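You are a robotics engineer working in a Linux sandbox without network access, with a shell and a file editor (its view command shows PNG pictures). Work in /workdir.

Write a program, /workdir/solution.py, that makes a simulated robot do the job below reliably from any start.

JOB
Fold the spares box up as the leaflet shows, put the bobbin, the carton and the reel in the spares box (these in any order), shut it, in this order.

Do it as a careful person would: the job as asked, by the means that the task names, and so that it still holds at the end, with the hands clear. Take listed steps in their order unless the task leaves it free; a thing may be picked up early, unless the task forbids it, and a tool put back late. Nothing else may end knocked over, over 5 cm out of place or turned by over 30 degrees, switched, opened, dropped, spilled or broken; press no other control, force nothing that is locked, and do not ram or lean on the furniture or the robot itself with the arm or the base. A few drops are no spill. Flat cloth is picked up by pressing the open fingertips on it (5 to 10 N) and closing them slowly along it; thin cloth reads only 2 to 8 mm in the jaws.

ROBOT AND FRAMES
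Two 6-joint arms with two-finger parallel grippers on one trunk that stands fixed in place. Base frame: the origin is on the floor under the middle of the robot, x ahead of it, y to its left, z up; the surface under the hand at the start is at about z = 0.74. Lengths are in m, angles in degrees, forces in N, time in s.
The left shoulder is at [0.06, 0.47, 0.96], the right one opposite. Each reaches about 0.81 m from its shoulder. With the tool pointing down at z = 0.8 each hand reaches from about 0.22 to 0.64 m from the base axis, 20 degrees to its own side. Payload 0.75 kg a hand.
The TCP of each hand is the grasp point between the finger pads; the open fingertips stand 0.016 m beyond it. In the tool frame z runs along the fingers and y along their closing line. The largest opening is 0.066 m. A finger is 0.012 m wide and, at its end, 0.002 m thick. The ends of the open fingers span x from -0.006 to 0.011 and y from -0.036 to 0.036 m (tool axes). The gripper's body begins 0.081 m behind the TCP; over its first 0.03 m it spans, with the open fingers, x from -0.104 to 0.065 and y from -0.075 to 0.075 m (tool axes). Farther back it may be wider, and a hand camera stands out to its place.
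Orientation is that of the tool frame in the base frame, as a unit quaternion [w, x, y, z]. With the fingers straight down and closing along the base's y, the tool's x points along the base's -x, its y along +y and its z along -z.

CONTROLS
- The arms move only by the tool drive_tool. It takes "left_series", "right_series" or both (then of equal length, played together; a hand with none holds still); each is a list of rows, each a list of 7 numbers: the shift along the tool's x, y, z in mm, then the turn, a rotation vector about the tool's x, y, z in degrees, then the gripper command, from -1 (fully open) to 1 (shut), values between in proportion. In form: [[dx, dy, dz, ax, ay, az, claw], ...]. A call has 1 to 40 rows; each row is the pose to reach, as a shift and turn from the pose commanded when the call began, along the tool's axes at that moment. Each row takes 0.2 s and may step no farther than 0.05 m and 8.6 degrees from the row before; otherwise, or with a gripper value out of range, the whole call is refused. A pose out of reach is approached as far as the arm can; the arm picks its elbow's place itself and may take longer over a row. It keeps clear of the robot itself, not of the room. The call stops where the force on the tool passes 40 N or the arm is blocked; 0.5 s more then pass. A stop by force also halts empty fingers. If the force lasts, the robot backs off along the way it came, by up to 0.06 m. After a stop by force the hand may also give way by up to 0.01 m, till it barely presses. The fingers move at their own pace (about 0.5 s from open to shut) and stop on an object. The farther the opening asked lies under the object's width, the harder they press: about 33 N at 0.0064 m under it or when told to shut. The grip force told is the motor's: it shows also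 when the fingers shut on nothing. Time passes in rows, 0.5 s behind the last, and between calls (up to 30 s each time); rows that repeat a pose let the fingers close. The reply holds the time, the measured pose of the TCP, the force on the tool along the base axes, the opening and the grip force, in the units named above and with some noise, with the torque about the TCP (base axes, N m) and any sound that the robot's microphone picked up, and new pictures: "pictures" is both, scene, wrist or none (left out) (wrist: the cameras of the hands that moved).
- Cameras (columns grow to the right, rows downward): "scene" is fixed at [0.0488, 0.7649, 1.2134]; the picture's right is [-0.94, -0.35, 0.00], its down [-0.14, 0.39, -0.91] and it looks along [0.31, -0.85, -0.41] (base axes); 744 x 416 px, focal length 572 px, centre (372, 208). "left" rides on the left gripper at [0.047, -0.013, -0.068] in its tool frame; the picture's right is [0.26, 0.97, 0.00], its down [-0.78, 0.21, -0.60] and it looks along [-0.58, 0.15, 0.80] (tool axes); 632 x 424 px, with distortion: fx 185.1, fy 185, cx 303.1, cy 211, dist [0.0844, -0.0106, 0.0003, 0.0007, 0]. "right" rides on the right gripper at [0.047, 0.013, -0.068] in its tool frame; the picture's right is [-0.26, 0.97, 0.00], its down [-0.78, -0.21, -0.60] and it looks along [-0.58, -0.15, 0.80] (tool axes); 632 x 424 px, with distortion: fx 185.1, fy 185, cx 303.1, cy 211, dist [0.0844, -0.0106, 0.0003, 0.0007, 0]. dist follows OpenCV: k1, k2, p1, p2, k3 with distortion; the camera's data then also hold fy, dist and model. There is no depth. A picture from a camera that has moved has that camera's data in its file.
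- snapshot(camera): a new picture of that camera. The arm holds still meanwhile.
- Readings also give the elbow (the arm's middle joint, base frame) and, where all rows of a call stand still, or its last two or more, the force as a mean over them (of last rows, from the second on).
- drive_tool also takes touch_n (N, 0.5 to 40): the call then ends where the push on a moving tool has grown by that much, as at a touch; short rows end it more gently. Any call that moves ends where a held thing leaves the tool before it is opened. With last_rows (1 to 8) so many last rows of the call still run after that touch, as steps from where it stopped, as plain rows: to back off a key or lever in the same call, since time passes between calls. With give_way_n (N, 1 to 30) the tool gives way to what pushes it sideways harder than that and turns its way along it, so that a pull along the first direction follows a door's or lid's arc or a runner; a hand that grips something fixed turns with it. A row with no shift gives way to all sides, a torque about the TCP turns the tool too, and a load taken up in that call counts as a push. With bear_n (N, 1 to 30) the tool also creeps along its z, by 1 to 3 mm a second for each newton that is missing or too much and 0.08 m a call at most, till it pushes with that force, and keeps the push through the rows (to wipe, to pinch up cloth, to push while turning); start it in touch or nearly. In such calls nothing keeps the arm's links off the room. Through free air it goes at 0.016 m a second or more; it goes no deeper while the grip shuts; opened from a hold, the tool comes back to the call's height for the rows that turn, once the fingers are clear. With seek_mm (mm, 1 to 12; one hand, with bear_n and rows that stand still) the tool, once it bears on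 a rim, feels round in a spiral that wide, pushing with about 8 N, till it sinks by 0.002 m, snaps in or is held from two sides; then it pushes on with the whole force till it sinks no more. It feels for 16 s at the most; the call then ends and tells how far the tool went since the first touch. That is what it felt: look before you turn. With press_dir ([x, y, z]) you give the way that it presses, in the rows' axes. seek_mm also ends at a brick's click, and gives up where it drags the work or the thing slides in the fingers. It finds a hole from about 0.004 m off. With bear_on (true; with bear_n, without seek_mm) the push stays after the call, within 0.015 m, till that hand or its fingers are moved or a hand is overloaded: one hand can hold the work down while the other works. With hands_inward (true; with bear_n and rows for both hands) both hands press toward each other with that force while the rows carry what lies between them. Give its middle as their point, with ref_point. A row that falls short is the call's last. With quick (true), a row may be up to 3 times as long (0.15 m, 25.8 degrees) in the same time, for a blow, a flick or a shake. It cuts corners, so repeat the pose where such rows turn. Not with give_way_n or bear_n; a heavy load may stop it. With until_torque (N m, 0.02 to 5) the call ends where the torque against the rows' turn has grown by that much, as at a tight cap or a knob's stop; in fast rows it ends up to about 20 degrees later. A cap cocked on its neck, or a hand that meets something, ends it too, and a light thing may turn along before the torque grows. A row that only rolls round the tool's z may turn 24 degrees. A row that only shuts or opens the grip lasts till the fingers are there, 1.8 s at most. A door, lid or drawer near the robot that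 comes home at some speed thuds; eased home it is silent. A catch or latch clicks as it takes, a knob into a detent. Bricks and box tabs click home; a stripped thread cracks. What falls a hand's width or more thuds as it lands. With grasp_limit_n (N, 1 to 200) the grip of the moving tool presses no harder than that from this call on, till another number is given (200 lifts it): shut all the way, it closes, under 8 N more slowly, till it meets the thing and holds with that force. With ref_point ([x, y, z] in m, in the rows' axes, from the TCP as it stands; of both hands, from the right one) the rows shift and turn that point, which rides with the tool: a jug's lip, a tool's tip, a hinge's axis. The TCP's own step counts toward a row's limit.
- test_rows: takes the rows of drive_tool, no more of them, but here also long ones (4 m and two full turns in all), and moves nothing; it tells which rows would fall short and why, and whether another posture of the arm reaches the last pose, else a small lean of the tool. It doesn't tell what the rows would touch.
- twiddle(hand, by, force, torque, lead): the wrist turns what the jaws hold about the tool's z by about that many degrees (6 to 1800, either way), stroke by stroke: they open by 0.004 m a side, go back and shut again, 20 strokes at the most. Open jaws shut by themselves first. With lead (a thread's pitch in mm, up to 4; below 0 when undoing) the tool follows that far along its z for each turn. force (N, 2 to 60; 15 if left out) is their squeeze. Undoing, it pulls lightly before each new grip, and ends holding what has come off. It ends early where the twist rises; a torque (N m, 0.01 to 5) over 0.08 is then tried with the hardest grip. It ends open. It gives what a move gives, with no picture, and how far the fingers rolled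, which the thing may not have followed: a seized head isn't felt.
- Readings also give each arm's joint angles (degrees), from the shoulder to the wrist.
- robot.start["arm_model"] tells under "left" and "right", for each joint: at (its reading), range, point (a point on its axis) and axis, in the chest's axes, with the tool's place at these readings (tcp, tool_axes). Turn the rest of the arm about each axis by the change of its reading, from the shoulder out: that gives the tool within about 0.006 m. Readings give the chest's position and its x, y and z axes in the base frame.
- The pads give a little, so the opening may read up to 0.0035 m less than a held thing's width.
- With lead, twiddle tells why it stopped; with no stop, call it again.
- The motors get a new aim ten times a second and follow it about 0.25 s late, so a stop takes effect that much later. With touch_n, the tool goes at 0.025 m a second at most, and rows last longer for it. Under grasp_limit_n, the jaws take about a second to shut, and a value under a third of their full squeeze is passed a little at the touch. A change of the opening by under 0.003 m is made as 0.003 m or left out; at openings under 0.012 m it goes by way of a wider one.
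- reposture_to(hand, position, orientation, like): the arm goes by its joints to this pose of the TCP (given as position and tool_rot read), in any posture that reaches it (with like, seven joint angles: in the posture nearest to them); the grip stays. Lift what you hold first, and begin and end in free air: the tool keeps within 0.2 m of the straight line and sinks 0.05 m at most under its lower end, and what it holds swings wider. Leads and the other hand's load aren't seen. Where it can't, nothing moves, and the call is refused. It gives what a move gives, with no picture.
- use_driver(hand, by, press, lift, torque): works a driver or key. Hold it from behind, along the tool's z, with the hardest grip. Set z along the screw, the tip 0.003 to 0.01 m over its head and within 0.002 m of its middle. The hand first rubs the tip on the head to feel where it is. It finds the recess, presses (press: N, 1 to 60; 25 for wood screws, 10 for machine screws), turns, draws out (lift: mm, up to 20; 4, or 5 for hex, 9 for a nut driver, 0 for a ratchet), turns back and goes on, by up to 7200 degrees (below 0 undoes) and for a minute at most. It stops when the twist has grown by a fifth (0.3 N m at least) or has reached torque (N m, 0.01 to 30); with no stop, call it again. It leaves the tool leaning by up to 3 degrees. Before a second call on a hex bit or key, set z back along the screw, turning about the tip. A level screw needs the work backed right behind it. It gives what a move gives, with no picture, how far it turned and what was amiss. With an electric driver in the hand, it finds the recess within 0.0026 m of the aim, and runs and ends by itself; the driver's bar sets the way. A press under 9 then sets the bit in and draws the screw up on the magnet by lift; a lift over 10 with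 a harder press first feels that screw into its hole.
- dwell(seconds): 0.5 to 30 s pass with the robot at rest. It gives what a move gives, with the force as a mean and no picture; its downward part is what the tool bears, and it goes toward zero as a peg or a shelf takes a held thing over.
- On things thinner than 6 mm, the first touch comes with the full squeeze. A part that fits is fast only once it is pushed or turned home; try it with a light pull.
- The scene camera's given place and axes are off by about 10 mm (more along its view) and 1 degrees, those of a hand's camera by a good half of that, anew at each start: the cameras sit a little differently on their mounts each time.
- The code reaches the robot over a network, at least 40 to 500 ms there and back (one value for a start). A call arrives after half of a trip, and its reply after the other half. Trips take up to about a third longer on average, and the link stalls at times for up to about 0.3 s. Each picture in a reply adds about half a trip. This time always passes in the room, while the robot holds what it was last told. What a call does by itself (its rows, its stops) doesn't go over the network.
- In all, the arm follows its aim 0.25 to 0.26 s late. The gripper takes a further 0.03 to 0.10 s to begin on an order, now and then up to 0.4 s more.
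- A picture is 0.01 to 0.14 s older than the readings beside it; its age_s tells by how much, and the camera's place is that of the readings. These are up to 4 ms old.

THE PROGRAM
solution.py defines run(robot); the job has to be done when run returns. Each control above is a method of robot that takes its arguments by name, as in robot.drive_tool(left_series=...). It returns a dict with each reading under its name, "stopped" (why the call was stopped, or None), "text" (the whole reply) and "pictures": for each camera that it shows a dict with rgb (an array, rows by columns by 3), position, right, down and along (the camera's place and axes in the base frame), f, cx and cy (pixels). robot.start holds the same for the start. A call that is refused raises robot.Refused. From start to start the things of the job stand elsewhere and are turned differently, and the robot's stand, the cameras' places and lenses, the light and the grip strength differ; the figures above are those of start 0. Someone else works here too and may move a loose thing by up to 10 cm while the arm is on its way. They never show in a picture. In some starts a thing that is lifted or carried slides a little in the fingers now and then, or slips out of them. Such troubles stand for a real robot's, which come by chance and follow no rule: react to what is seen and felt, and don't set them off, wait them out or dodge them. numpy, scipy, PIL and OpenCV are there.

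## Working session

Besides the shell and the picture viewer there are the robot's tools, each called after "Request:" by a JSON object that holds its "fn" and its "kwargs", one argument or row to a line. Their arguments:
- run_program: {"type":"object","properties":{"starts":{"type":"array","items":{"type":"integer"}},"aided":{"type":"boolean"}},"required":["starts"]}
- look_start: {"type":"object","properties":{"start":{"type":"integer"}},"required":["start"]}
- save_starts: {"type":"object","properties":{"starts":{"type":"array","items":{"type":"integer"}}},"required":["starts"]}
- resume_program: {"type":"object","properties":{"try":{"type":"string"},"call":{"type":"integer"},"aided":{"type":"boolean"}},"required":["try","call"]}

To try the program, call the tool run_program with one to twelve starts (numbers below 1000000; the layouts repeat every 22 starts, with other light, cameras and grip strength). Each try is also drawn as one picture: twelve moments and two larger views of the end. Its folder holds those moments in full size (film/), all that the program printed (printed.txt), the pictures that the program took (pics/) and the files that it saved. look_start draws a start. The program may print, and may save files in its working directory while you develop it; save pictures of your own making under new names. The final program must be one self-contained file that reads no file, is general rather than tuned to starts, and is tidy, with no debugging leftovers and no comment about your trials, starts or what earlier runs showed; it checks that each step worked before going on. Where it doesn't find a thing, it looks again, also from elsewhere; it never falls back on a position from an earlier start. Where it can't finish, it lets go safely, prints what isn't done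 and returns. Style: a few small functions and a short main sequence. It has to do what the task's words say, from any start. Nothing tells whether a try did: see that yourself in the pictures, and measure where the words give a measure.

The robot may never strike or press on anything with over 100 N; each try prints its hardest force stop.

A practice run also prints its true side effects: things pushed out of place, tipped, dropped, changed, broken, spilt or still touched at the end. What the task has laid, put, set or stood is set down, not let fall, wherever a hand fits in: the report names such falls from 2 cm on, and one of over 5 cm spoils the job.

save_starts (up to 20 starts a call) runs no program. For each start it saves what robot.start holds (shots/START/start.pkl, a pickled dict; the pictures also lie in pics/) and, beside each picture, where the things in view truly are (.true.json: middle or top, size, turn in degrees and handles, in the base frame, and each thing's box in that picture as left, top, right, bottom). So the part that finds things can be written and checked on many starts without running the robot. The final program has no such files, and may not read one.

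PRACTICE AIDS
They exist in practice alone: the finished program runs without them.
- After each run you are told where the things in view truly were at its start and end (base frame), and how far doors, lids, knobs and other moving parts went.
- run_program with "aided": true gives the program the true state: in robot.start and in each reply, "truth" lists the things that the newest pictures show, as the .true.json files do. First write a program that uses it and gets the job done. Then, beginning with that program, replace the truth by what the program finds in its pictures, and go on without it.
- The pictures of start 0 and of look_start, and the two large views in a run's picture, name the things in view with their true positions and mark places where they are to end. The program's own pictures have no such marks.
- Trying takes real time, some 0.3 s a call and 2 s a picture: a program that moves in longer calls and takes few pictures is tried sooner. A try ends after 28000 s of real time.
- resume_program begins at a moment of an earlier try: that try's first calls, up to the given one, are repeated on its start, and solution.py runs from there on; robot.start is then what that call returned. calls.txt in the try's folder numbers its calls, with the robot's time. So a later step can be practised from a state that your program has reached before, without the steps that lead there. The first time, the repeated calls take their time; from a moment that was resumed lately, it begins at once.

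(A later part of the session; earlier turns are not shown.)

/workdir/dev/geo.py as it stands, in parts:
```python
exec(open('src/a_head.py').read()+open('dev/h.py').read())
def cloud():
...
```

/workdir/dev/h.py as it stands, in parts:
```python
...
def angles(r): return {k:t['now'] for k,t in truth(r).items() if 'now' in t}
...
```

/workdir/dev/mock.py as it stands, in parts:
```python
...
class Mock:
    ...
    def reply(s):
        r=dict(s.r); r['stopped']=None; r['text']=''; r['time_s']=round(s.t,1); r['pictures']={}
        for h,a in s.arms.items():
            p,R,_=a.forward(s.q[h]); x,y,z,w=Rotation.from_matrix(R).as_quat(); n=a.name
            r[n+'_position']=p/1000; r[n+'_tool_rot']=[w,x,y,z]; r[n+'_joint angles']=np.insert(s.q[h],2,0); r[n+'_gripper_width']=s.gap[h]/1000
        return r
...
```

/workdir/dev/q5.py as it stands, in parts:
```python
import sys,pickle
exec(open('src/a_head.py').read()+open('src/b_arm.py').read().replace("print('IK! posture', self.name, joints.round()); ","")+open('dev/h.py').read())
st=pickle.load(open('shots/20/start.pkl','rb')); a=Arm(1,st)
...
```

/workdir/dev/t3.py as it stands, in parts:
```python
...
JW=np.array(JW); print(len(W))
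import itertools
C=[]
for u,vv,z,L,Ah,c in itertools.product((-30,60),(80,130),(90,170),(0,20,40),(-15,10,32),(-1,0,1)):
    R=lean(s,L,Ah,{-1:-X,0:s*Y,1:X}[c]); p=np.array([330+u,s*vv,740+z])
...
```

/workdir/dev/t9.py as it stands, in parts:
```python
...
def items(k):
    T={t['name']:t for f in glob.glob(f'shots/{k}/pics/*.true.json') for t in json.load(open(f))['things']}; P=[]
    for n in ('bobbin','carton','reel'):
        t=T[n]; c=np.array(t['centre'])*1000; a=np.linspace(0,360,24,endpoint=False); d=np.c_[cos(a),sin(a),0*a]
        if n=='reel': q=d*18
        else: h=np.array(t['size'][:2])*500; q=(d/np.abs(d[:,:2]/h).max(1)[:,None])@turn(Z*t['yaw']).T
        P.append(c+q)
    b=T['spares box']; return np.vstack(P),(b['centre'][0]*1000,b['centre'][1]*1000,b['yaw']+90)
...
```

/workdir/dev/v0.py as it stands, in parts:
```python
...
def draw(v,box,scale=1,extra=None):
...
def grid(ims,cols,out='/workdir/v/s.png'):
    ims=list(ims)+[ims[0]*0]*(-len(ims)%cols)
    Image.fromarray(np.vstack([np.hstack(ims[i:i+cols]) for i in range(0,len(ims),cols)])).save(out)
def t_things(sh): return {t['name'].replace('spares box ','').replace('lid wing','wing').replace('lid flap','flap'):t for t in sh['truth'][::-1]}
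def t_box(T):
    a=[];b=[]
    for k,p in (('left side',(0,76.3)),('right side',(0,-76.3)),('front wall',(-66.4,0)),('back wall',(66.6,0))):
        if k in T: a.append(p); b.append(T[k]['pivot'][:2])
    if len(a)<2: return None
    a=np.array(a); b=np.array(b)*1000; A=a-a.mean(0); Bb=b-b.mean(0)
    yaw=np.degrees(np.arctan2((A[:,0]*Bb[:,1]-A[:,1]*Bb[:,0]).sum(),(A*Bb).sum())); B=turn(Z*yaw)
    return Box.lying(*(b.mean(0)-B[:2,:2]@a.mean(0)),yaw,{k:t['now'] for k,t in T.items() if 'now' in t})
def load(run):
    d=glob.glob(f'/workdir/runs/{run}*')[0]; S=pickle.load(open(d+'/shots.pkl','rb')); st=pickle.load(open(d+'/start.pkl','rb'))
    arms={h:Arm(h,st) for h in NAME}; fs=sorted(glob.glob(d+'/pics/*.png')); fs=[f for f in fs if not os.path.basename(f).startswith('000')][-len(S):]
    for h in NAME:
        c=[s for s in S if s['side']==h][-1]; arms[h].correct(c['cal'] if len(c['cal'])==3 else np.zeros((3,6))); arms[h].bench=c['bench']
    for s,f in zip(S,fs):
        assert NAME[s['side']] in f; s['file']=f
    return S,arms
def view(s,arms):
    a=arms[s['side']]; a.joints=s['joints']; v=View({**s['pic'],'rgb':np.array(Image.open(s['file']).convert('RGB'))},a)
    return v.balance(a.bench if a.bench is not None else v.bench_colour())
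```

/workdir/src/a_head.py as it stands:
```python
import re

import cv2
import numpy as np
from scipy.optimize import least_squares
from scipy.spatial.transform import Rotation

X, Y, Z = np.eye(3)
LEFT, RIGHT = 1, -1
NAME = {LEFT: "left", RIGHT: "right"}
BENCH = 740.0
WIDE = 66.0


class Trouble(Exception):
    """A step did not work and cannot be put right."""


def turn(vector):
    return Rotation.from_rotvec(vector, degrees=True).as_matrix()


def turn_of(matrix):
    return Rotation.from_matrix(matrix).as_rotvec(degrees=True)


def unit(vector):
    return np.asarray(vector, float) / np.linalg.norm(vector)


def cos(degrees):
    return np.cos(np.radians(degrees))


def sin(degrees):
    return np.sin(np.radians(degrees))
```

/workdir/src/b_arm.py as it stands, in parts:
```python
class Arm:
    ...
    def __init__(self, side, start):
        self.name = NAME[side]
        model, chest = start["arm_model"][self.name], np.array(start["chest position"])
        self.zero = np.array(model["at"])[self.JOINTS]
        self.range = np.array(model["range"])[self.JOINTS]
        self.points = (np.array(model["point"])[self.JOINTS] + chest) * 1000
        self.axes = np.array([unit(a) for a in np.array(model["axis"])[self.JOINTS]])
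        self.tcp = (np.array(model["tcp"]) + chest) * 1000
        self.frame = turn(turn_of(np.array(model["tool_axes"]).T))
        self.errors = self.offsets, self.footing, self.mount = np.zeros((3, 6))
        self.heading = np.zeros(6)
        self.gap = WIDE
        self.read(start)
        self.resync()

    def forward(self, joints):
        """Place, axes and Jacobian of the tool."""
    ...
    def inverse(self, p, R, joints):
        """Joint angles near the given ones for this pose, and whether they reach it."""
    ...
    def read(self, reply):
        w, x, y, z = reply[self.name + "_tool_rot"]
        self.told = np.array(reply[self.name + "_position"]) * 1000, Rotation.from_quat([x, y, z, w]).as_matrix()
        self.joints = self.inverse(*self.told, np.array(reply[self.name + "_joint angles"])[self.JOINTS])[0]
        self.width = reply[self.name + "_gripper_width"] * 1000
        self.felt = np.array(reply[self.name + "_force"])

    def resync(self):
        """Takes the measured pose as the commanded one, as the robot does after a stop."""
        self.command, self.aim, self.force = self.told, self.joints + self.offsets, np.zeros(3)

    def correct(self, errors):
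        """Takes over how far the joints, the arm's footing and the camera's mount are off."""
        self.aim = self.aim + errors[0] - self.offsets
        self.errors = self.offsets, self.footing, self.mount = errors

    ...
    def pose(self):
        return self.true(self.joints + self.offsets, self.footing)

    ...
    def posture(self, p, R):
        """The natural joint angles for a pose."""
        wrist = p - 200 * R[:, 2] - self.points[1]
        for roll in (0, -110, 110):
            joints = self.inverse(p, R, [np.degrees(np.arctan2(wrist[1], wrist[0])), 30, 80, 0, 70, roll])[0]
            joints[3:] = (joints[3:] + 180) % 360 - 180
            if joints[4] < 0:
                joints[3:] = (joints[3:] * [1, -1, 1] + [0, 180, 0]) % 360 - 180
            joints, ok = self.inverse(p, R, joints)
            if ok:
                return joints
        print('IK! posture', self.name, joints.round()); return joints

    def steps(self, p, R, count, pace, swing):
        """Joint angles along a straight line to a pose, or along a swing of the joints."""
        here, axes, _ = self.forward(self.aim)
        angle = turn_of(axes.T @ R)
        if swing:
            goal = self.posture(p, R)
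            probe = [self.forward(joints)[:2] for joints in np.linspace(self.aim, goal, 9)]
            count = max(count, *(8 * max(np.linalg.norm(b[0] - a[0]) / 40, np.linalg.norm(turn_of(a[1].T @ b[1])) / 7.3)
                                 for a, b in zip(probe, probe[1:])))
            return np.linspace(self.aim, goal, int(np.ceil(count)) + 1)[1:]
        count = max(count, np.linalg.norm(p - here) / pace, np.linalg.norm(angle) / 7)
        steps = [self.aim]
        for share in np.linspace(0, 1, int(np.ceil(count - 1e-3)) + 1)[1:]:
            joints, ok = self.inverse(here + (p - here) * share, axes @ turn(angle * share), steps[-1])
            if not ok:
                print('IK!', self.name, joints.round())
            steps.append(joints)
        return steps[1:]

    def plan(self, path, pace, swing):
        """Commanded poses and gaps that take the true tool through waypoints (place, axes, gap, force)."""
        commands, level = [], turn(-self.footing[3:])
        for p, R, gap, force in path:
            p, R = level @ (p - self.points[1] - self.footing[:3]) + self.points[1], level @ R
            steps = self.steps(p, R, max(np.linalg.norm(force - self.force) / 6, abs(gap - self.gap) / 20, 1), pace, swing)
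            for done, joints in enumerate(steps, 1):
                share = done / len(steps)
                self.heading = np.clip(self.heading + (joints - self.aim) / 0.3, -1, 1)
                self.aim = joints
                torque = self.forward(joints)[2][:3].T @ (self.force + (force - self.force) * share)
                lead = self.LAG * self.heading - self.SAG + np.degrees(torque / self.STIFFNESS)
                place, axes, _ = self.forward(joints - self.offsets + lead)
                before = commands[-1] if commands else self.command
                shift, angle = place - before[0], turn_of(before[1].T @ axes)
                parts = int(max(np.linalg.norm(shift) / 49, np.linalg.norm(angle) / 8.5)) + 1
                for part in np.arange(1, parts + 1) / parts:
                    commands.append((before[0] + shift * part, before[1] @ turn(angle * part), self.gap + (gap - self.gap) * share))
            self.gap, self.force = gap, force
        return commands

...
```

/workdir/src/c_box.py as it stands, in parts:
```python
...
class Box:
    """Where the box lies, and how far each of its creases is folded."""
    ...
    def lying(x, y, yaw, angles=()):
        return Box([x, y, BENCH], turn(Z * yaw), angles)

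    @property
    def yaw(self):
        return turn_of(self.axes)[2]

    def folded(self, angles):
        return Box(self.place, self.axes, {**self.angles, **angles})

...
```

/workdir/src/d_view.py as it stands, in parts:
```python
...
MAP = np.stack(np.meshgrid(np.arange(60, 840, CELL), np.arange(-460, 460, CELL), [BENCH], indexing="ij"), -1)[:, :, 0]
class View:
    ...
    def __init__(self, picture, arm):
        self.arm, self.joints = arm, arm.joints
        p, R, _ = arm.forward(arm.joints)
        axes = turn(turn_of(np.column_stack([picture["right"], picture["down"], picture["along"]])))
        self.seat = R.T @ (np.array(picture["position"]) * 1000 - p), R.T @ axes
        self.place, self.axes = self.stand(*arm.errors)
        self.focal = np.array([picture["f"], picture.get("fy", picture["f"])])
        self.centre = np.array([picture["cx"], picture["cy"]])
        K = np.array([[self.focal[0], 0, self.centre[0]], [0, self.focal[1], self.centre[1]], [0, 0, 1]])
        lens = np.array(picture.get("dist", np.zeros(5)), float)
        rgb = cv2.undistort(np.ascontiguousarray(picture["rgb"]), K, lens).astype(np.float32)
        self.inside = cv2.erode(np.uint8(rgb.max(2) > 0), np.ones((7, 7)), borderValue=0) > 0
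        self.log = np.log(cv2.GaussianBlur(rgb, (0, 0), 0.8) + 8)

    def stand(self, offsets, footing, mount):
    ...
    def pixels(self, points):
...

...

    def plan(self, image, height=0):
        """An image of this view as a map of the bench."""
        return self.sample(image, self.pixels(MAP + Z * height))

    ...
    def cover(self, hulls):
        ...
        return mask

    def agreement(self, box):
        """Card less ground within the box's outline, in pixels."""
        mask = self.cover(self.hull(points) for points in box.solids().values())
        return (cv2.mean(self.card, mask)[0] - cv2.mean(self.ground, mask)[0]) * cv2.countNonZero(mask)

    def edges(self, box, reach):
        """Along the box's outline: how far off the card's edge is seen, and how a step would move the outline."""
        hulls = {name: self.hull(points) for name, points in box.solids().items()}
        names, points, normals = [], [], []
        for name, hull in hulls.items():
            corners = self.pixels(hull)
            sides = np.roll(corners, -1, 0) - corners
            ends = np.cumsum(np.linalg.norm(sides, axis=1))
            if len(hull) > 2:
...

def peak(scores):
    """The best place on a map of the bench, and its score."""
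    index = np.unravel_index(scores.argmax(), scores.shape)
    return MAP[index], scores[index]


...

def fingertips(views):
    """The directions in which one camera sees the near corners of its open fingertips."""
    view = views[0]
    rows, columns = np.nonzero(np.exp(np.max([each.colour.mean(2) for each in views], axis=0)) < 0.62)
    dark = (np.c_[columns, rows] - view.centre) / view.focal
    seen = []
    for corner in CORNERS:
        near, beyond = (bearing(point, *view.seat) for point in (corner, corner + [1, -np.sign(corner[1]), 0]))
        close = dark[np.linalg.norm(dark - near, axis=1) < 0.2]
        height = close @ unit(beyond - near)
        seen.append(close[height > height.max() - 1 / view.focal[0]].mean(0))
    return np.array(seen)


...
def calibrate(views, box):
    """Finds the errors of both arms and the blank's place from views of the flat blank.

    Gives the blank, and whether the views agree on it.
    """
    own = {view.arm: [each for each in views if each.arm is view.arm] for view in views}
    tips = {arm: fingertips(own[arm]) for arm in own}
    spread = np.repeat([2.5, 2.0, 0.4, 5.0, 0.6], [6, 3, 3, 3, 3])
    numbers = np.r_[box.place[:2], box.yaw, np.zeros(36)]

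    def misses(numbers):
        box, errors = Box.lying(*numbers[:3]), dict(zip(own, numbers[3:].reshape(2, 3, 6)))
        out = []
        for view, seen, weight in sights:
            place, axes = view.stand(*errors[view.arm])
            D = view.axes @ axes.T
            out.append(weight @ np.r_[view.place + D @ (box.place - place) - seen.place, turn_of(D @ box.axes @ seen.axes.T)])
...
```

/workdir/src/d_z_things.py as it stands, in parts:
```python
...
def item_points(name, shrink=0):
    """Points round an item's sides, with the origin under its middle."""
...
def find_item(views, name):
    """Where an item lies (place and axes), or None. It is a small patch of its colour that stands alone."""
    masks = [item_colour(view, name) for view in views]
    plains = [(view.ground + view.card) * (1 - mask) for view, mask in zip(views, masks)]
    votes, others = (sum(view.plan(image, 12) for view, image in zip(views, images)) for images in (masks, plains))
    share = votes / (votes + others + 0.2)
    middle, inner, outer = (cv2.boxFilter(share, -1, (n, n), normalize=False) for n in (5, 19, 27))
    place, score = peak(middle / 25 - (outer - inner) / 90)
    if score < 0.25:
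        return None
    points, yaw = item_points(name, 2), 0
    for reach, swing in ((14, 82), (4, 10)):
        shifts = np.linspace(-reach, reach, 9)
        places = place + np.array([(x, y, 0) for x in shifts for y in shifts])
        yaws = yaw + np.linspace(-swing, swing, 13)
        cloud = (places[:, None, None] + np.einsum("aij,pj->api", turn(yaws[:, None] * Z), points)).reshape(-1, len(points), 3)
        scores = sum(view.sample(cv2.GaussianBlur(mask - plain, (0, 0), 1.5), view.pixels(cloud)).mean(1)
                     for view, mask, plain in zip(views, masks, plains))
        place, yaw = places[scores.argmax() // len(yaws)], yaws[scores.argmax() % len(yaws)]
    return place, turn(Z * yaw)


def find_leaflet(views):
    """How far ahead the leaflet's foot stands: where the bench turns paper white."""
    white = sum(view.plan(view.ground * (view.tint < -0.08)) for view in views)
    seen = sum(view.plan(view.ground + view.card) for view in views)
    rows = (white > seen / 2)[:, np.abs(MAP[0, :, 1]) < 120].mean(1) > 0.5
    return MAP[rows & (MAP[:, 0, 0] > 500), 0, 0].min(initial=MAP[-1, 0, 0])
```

View /workdir/v/s.png

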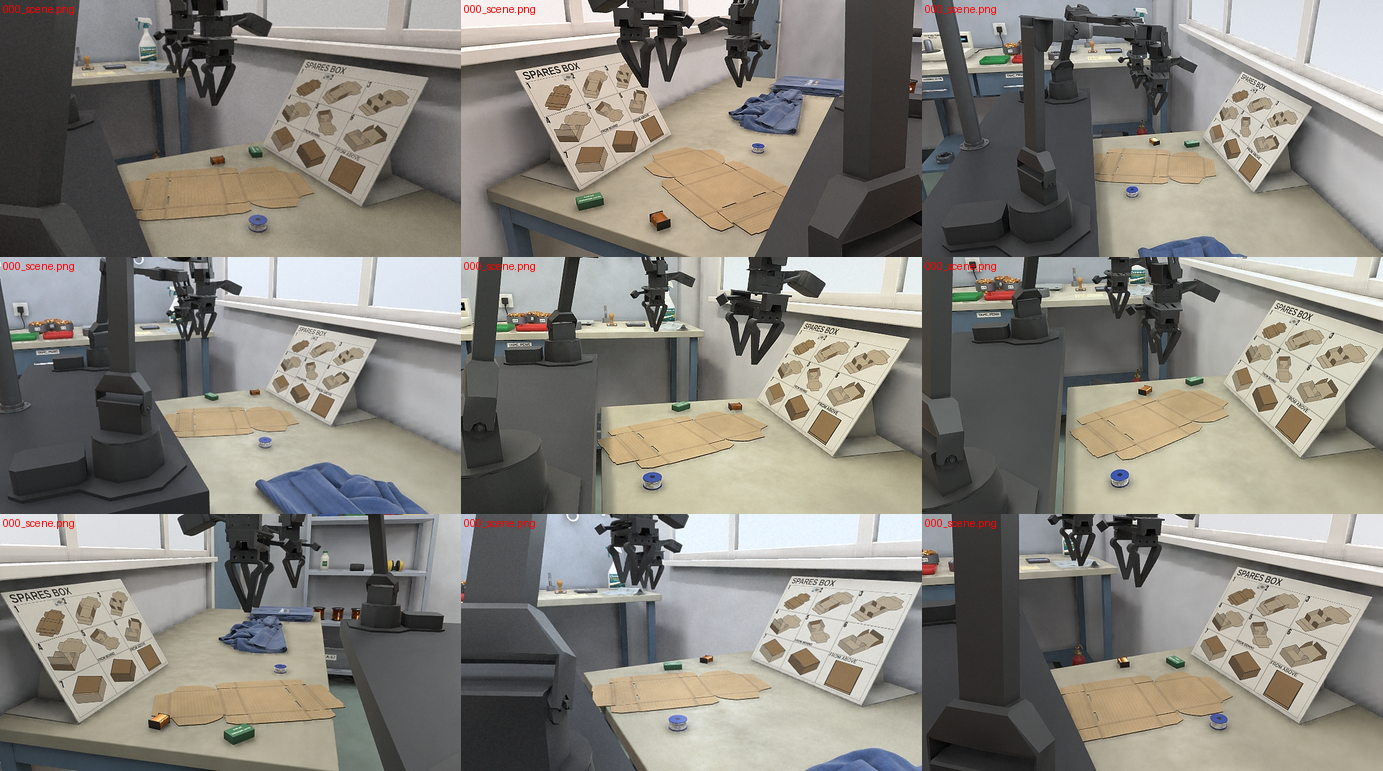

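```bash
cd /workdir && python3 - <<'E'
import re
def sub(f,a,b):
    s=open(f).read(); assert a in s,(f,a); open(f,'w').write(s.replace(a,b))
sub('src/a_head.py','import re\n','import itertools\nimport re\n')
sub('src/a_head.py','"""A step did not work and cannot be put right."""','"""A step did not work."""')
sub('src/b_arm.py',"        print('IK! posture', self.name, joints.round()); return joints\n",'        raise Trouble(f"a pose is out of the {self.name} arm\'s reach")\n')
s=open('src/b_arm.py').read()
a=s.index('    def steps(self'); b=s.index('    def plan(self')
s=s[:a]+'''    def line(self, joints, p, R, count=1, pace=25):
        """Joint angles along a straight line to a pose."""
        here, axes, _ = self.forward(joints)
        angle, steps = turn_of(axes.T @ R), []
        count = int(np.ceil(max(count, np.linalg.norm(p - here) / pace, np.linalg.norm(angle) / 7) - 1e-3))
        for share in np.arange(1, count + 1) / count:
            joints, ok = self.inverse(here + (p - here) * share, axes @ turn(angle * share), joints)
            if not ok:
                raise Trouble(f"a path is out of the {self.name} arm's reach")
            steps.append(joints)
        return steps

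    def swing(self, joints, p, R, count):
        """Joint angles along an even swing of the joints to a pose."""
        goal = self.posture(p, R)
        probe = [self.forward(between)[:2] for between in np.linspace(joints, goal, 9)]
        count = max(count, *(8 * max(np.linalg.norm(b[0] - a[0]) / 40, np.linalg.norm(turn_of(a[1].T @ b[1])) / 7.3)
                             for a, b in zip(probe, probe[1:])))
        return np.linspace(joints, goal, int(np.ceil(count)) + 1)[1:]

'''+s[b:]
s=s.replace('''            steps = self.steps(p, R, max(np.linalg.norm(force - self.force) / 6, abs(gap - self.gap) / 20, 1), pace, swing)
''','''            count = max(np.linalg.norm(force - self.force) / 6, abs(gap - self.gap) / 20, 1)
            steps = self.swing(self.aim, p, R, count) if swing else self.line(self.aim, p, R, count, pace)
''')
s=s.replace('''        self.read(start)
        self.resync()
''','''        self.read(start)
        self.command = self.told
        self.relax()
''')
s=s.replace('''    def resync(self):
        """Takes the measured pose as the commanded one, as the robot does after a stop."""
        self.command, self.aim, self.force = self.told, self.joints + self.offsets, np.zeros(3)
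''','''    def relax(self):
        """Plans on from where the arm has got to."""
        self.aim, self.force = self.joints + self.offsets, np.zeros(3)
''').replace("        self.felt = np.array(reply[self.name + \"_force\"])\n","")
open('src/b_arm.py','w').write(s)

s=open('src/d_view.py').read()
a=s.index('def peak('); b=s.index('def fingertips(')
s=s[:a]+'''def search(views, box):
    """Shifts and turns the box for as long as that makes it cover clearly more card."""
    best = agreement(views, box)
    for size in (48, 24, 12):
        while True:
            moves = [Box.lying(*box.spot + np.multiply(step, (size, size, size / 3)), box.angles)
                     for step in itertools.product((-1, 0, 1), repeat=3)]
            scores = [agreement(views, move) for move in moves]
            if max(scores) <= best + 0.02 * abs(best):
                break
            box, best = moves[np.argmax(scores)], max(scores)
    return box


def refold(views, box, expected):
    """The box with some creases at the angles that suit the views, or as expected where the views do not tell."""
    def score(angles):
        return agreement(views, box.folded(angles)) - 2 * sum(abs(angles[name] - expected[name]) for name in angles)

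    best = max(({name: angle * share for name, angle in expected.items()} for share in np.linspace(0, 1, 6)), key=score)
    for name in expected:
        best = max(({**best, name: angle} for angle in (expected[name], *range(0, 131, 10))), key=score)
    return box.folded(best)


'''+s[b:]
a=s.index('    def agreement(self'); b=s.index('    def edges(self')
s=s[:a]+s[b:]
s=s.replace('''def search(views, box):''','''def agreement(views, box):
    """Card less ground within the box's outline, in pixels."""
    solids = box.solids().values()
    masks = [view.cover(map(view.hull, solids)) for view in views]
    return sum(cv2.mean(view.sign, mask)[0] * cv2.countNonZero(mask) for view, mask in zip(views, masks))


def search(views, box):''')
s=s.replace('''astype(np.float32)
        return self
''','''astype(np.float32)
        self.sign = self.card - self.ground
        return self
''').replace("numbers = np.r_[box.place[:2], box.yaw, np.zeros(36)]","numbers = np.r_[box.spot, np.zeros(36)]")
open('src/d_view.py','w').write(s)
sub('src/c_box.py','''    def yaw(self):
        return turn_of(self.axes)[2]
''','''    def spot(self):
        """Its x, y and turn on the bench."""
        return np.r_[self.place[:2], turn_of(self.axes)[2]]
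''')
s=open('src/d_z_things.py').read()
s=s[:s.index('def find_leaflet')].rstrip()+'\n'
s=s.replace('''    place, score = peak(middle / 25 - (outer - inner) / 90)
    if score < 0.25:
        return None
    points, yaw = item_points(name, 2), 0
''','''    alone = middle / 25 - (outer - inner) / 90
    if alone.max() < 0.25:
        return None
    place, yaw, points = MAP.reshape(-1, 3)[alone.argmax()], 0, item_points(name, 2)
''')
open('src/d_z_things.py','w').write(s)
E
cat > dev/t12.py <<'E'
exec(open('dev/v0.py').read())
for k in (4,10,12,14):
    S,arms=load(f'038_start{k}')
    for a in arms.values(): a.correct(np.zeros((3,6)))
    V=[view(s,arms) for s in S[:2]]; t=time.time()
    b=search(V,Box.lying(330,0,0)); print(k,b.spot,t_box(t_things(S[0])).spot,round(time.time()-t,2))
    t=time.time(); b=search(V,b); print(time.time()-t)
E
python3 dev/t12.py
```

```text
4 [270. -72.  -4.] [265.45 -68.    -3.41] 0.4
0.18385529518127441
10 [270. 108.  24.] [262.95  94.98  23.88] 0.43
0.17818260192871094
12 [282.  96.  16.] [366.45 122.75   5.61] 0.3
0.18031048774719238
14 [354. -96.  16.] [350.95 -92.01  16.67] 0.45
0.19645214080810547
```

```bash
cd /workdir && cat > dev/t13.py <<'E'
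exec(open('dev/v0.py').read())
S,arms=load('038_start12')
for a in arms.values(): a.correct(np.zeros((3,6)))
V=[view(s,arms) for s in S[:2]]
for t in np.linspace(-.2,1.2,8): 
    p=np.array([282,96,16])*(1-t)+t*np.array([366,123,5.6]); print(p,round(agreement(V,Box.lying(*p))))
print([v.card.sum() for v in V])
grid([draw(v,Box.lying(282,96,16),1,Box.lying(366,123,5.6)) for v in V],2)
E
python3 dev/t13.py
```

```text
[265.2   90.6   18.08] 39328
[282.  96.  16.] 40378
[298.8  101.4   13.92] 41413
[315.6  106.8   11.84] 42219
[332.4  112.2    9.76] 42764
[349.2  117.6    7.68] 42982
[366.  123.    5.6] 42266
[382.8  128.4    3.52] 41105
[np.float32(41310.0), np.float32(23821.0)]
```

View /workdir/v/s.png

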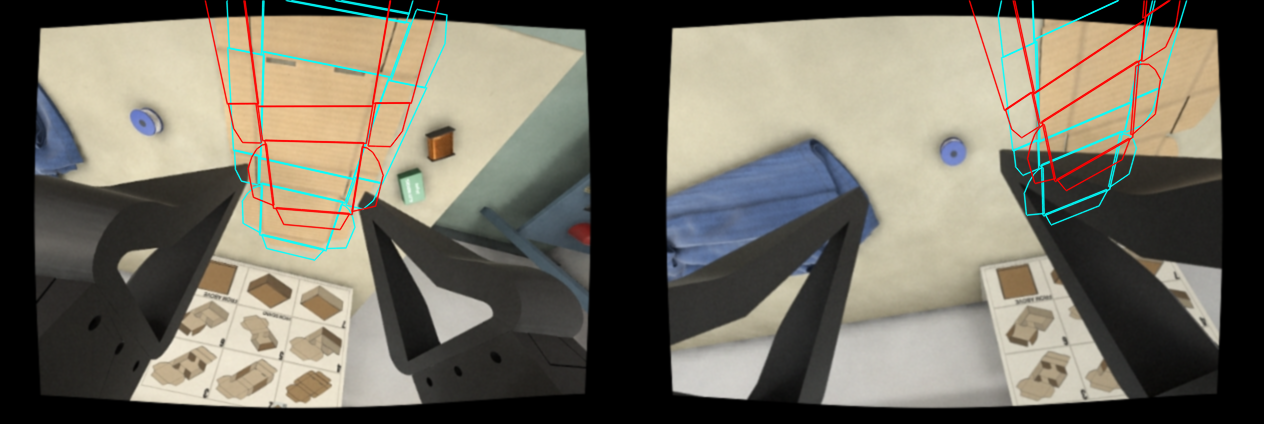

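```bash
cd /workdir && python3 - <<'E'
def sub(f,a,b):
    s=open(f).read(); assert a in s,(f,a); open(f,'w').write(s.replace(a,b))
f='src/d_view.py'
sub(f,'''        self.sign = self.card - self.ground
''','''        rows, columns = np.indices(self.inside.shape)
        dip = -np.dstack([(np.dstack([columns, rows]) - self.centre) / self.focal, np.ones_like(rows)]) @ self.axes[2]
        area = ((self.place[2] - BENCH) / self.focal[0]) ** 2 / np.maximum(dip, 0.1) ** 3
        self.sign = (self.card - self.ground) * np.float32(np.minimum(area, 8))
''')
sub(f,"Card less ground within the box's outline, in pixels.","Card less ground within the box's outline, in square mm of the bench behind it.")
sub(f,"best + 0.02 * abs(best)","best + 150 * len(views)")
sub(f,"- 2 * sum(abs","- 3 * sum(abs")
E
cat > dev/t12.py <<'E'
exec(open('dev/v0.py').read())
for k in (4,10,12,14):
    S,arms=load(f'038_start{k}'); tb=t_box(t_things(S[0]))
    V=[view(s,arms) for s in S[:12]]
    for i in (2,10): print('  cal',[np.abs(search(V[i:i+2],Box.lying(*(tb.spot+[70*cos(a),70*sin(a),10*cos(3*a)]))).spot-tb.spot).max().round() for a in range(0,360,45)])
    for a in arms.values(): a.correct(np.zeros((3,6)))
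    V=[view(s,arms) for s in S[:12]]; t=time.time()
    b=search(V[:2],Box.lying(330,0,0)); print(k,b.spot,tb.spot,round(time.time()-t,2))
    t=time.time(); b=search(V,b); print(b.spot,time.time()-t)
E
python3 dev/t12.py 2>&1 | sed 's/np.float64//g'
```

```text
  cal [(2.0), (11.0), (12.0), (13.0), (10.0), (13.0), (12.0), (11.0)]
  cal [(14.0), (11.0), (12.0), (25.0), (22.0), (13.0), (24.0), (11.0)]
4 [270. -72.  -4.] [265.45 -68.    -3.41] 0.44
[270. -72.  -4.] 0.990957498550415
  cal [(12.0), (13.0), (10.0), (13.0), (12.0), (11.0), (14.0), (11.0)]
  cal [(14.0), (3.0), (2.0), (13.0), (2.0), (1.0), (14.0), (1.0)]
10 [270. 108.  24.] [262.95  94.98  23.88] 0.46
[270. 108.  24.] 1.0289266109466553
  cal [(2.0), (1.0), (4.0), (11.0), (24.0), (3.0), (26.0), (1.0)]
  cal [(58.0), (57.0), (60.0), (55.0), (62.0), (63.0), (56.0), (61.0)]
12 [354. 120.   8.] [366.45 122.75   5.61] 0.4
[354. 120.   8.] 0.9960603713989258
  cal [(12.0), (11.0), (14.0), (11.0), (12.0), (13.0), (10.0), (13.0)]
  cal [(62.0), (59.0), (72.0), (61.0), (58.0), (61.0), (60.0), (59.0)]
14 [366. -96.  16.] [350.95 -92.01  16.67] 0.45
[ 354. -108.   20.] 1.3331663608551025
```

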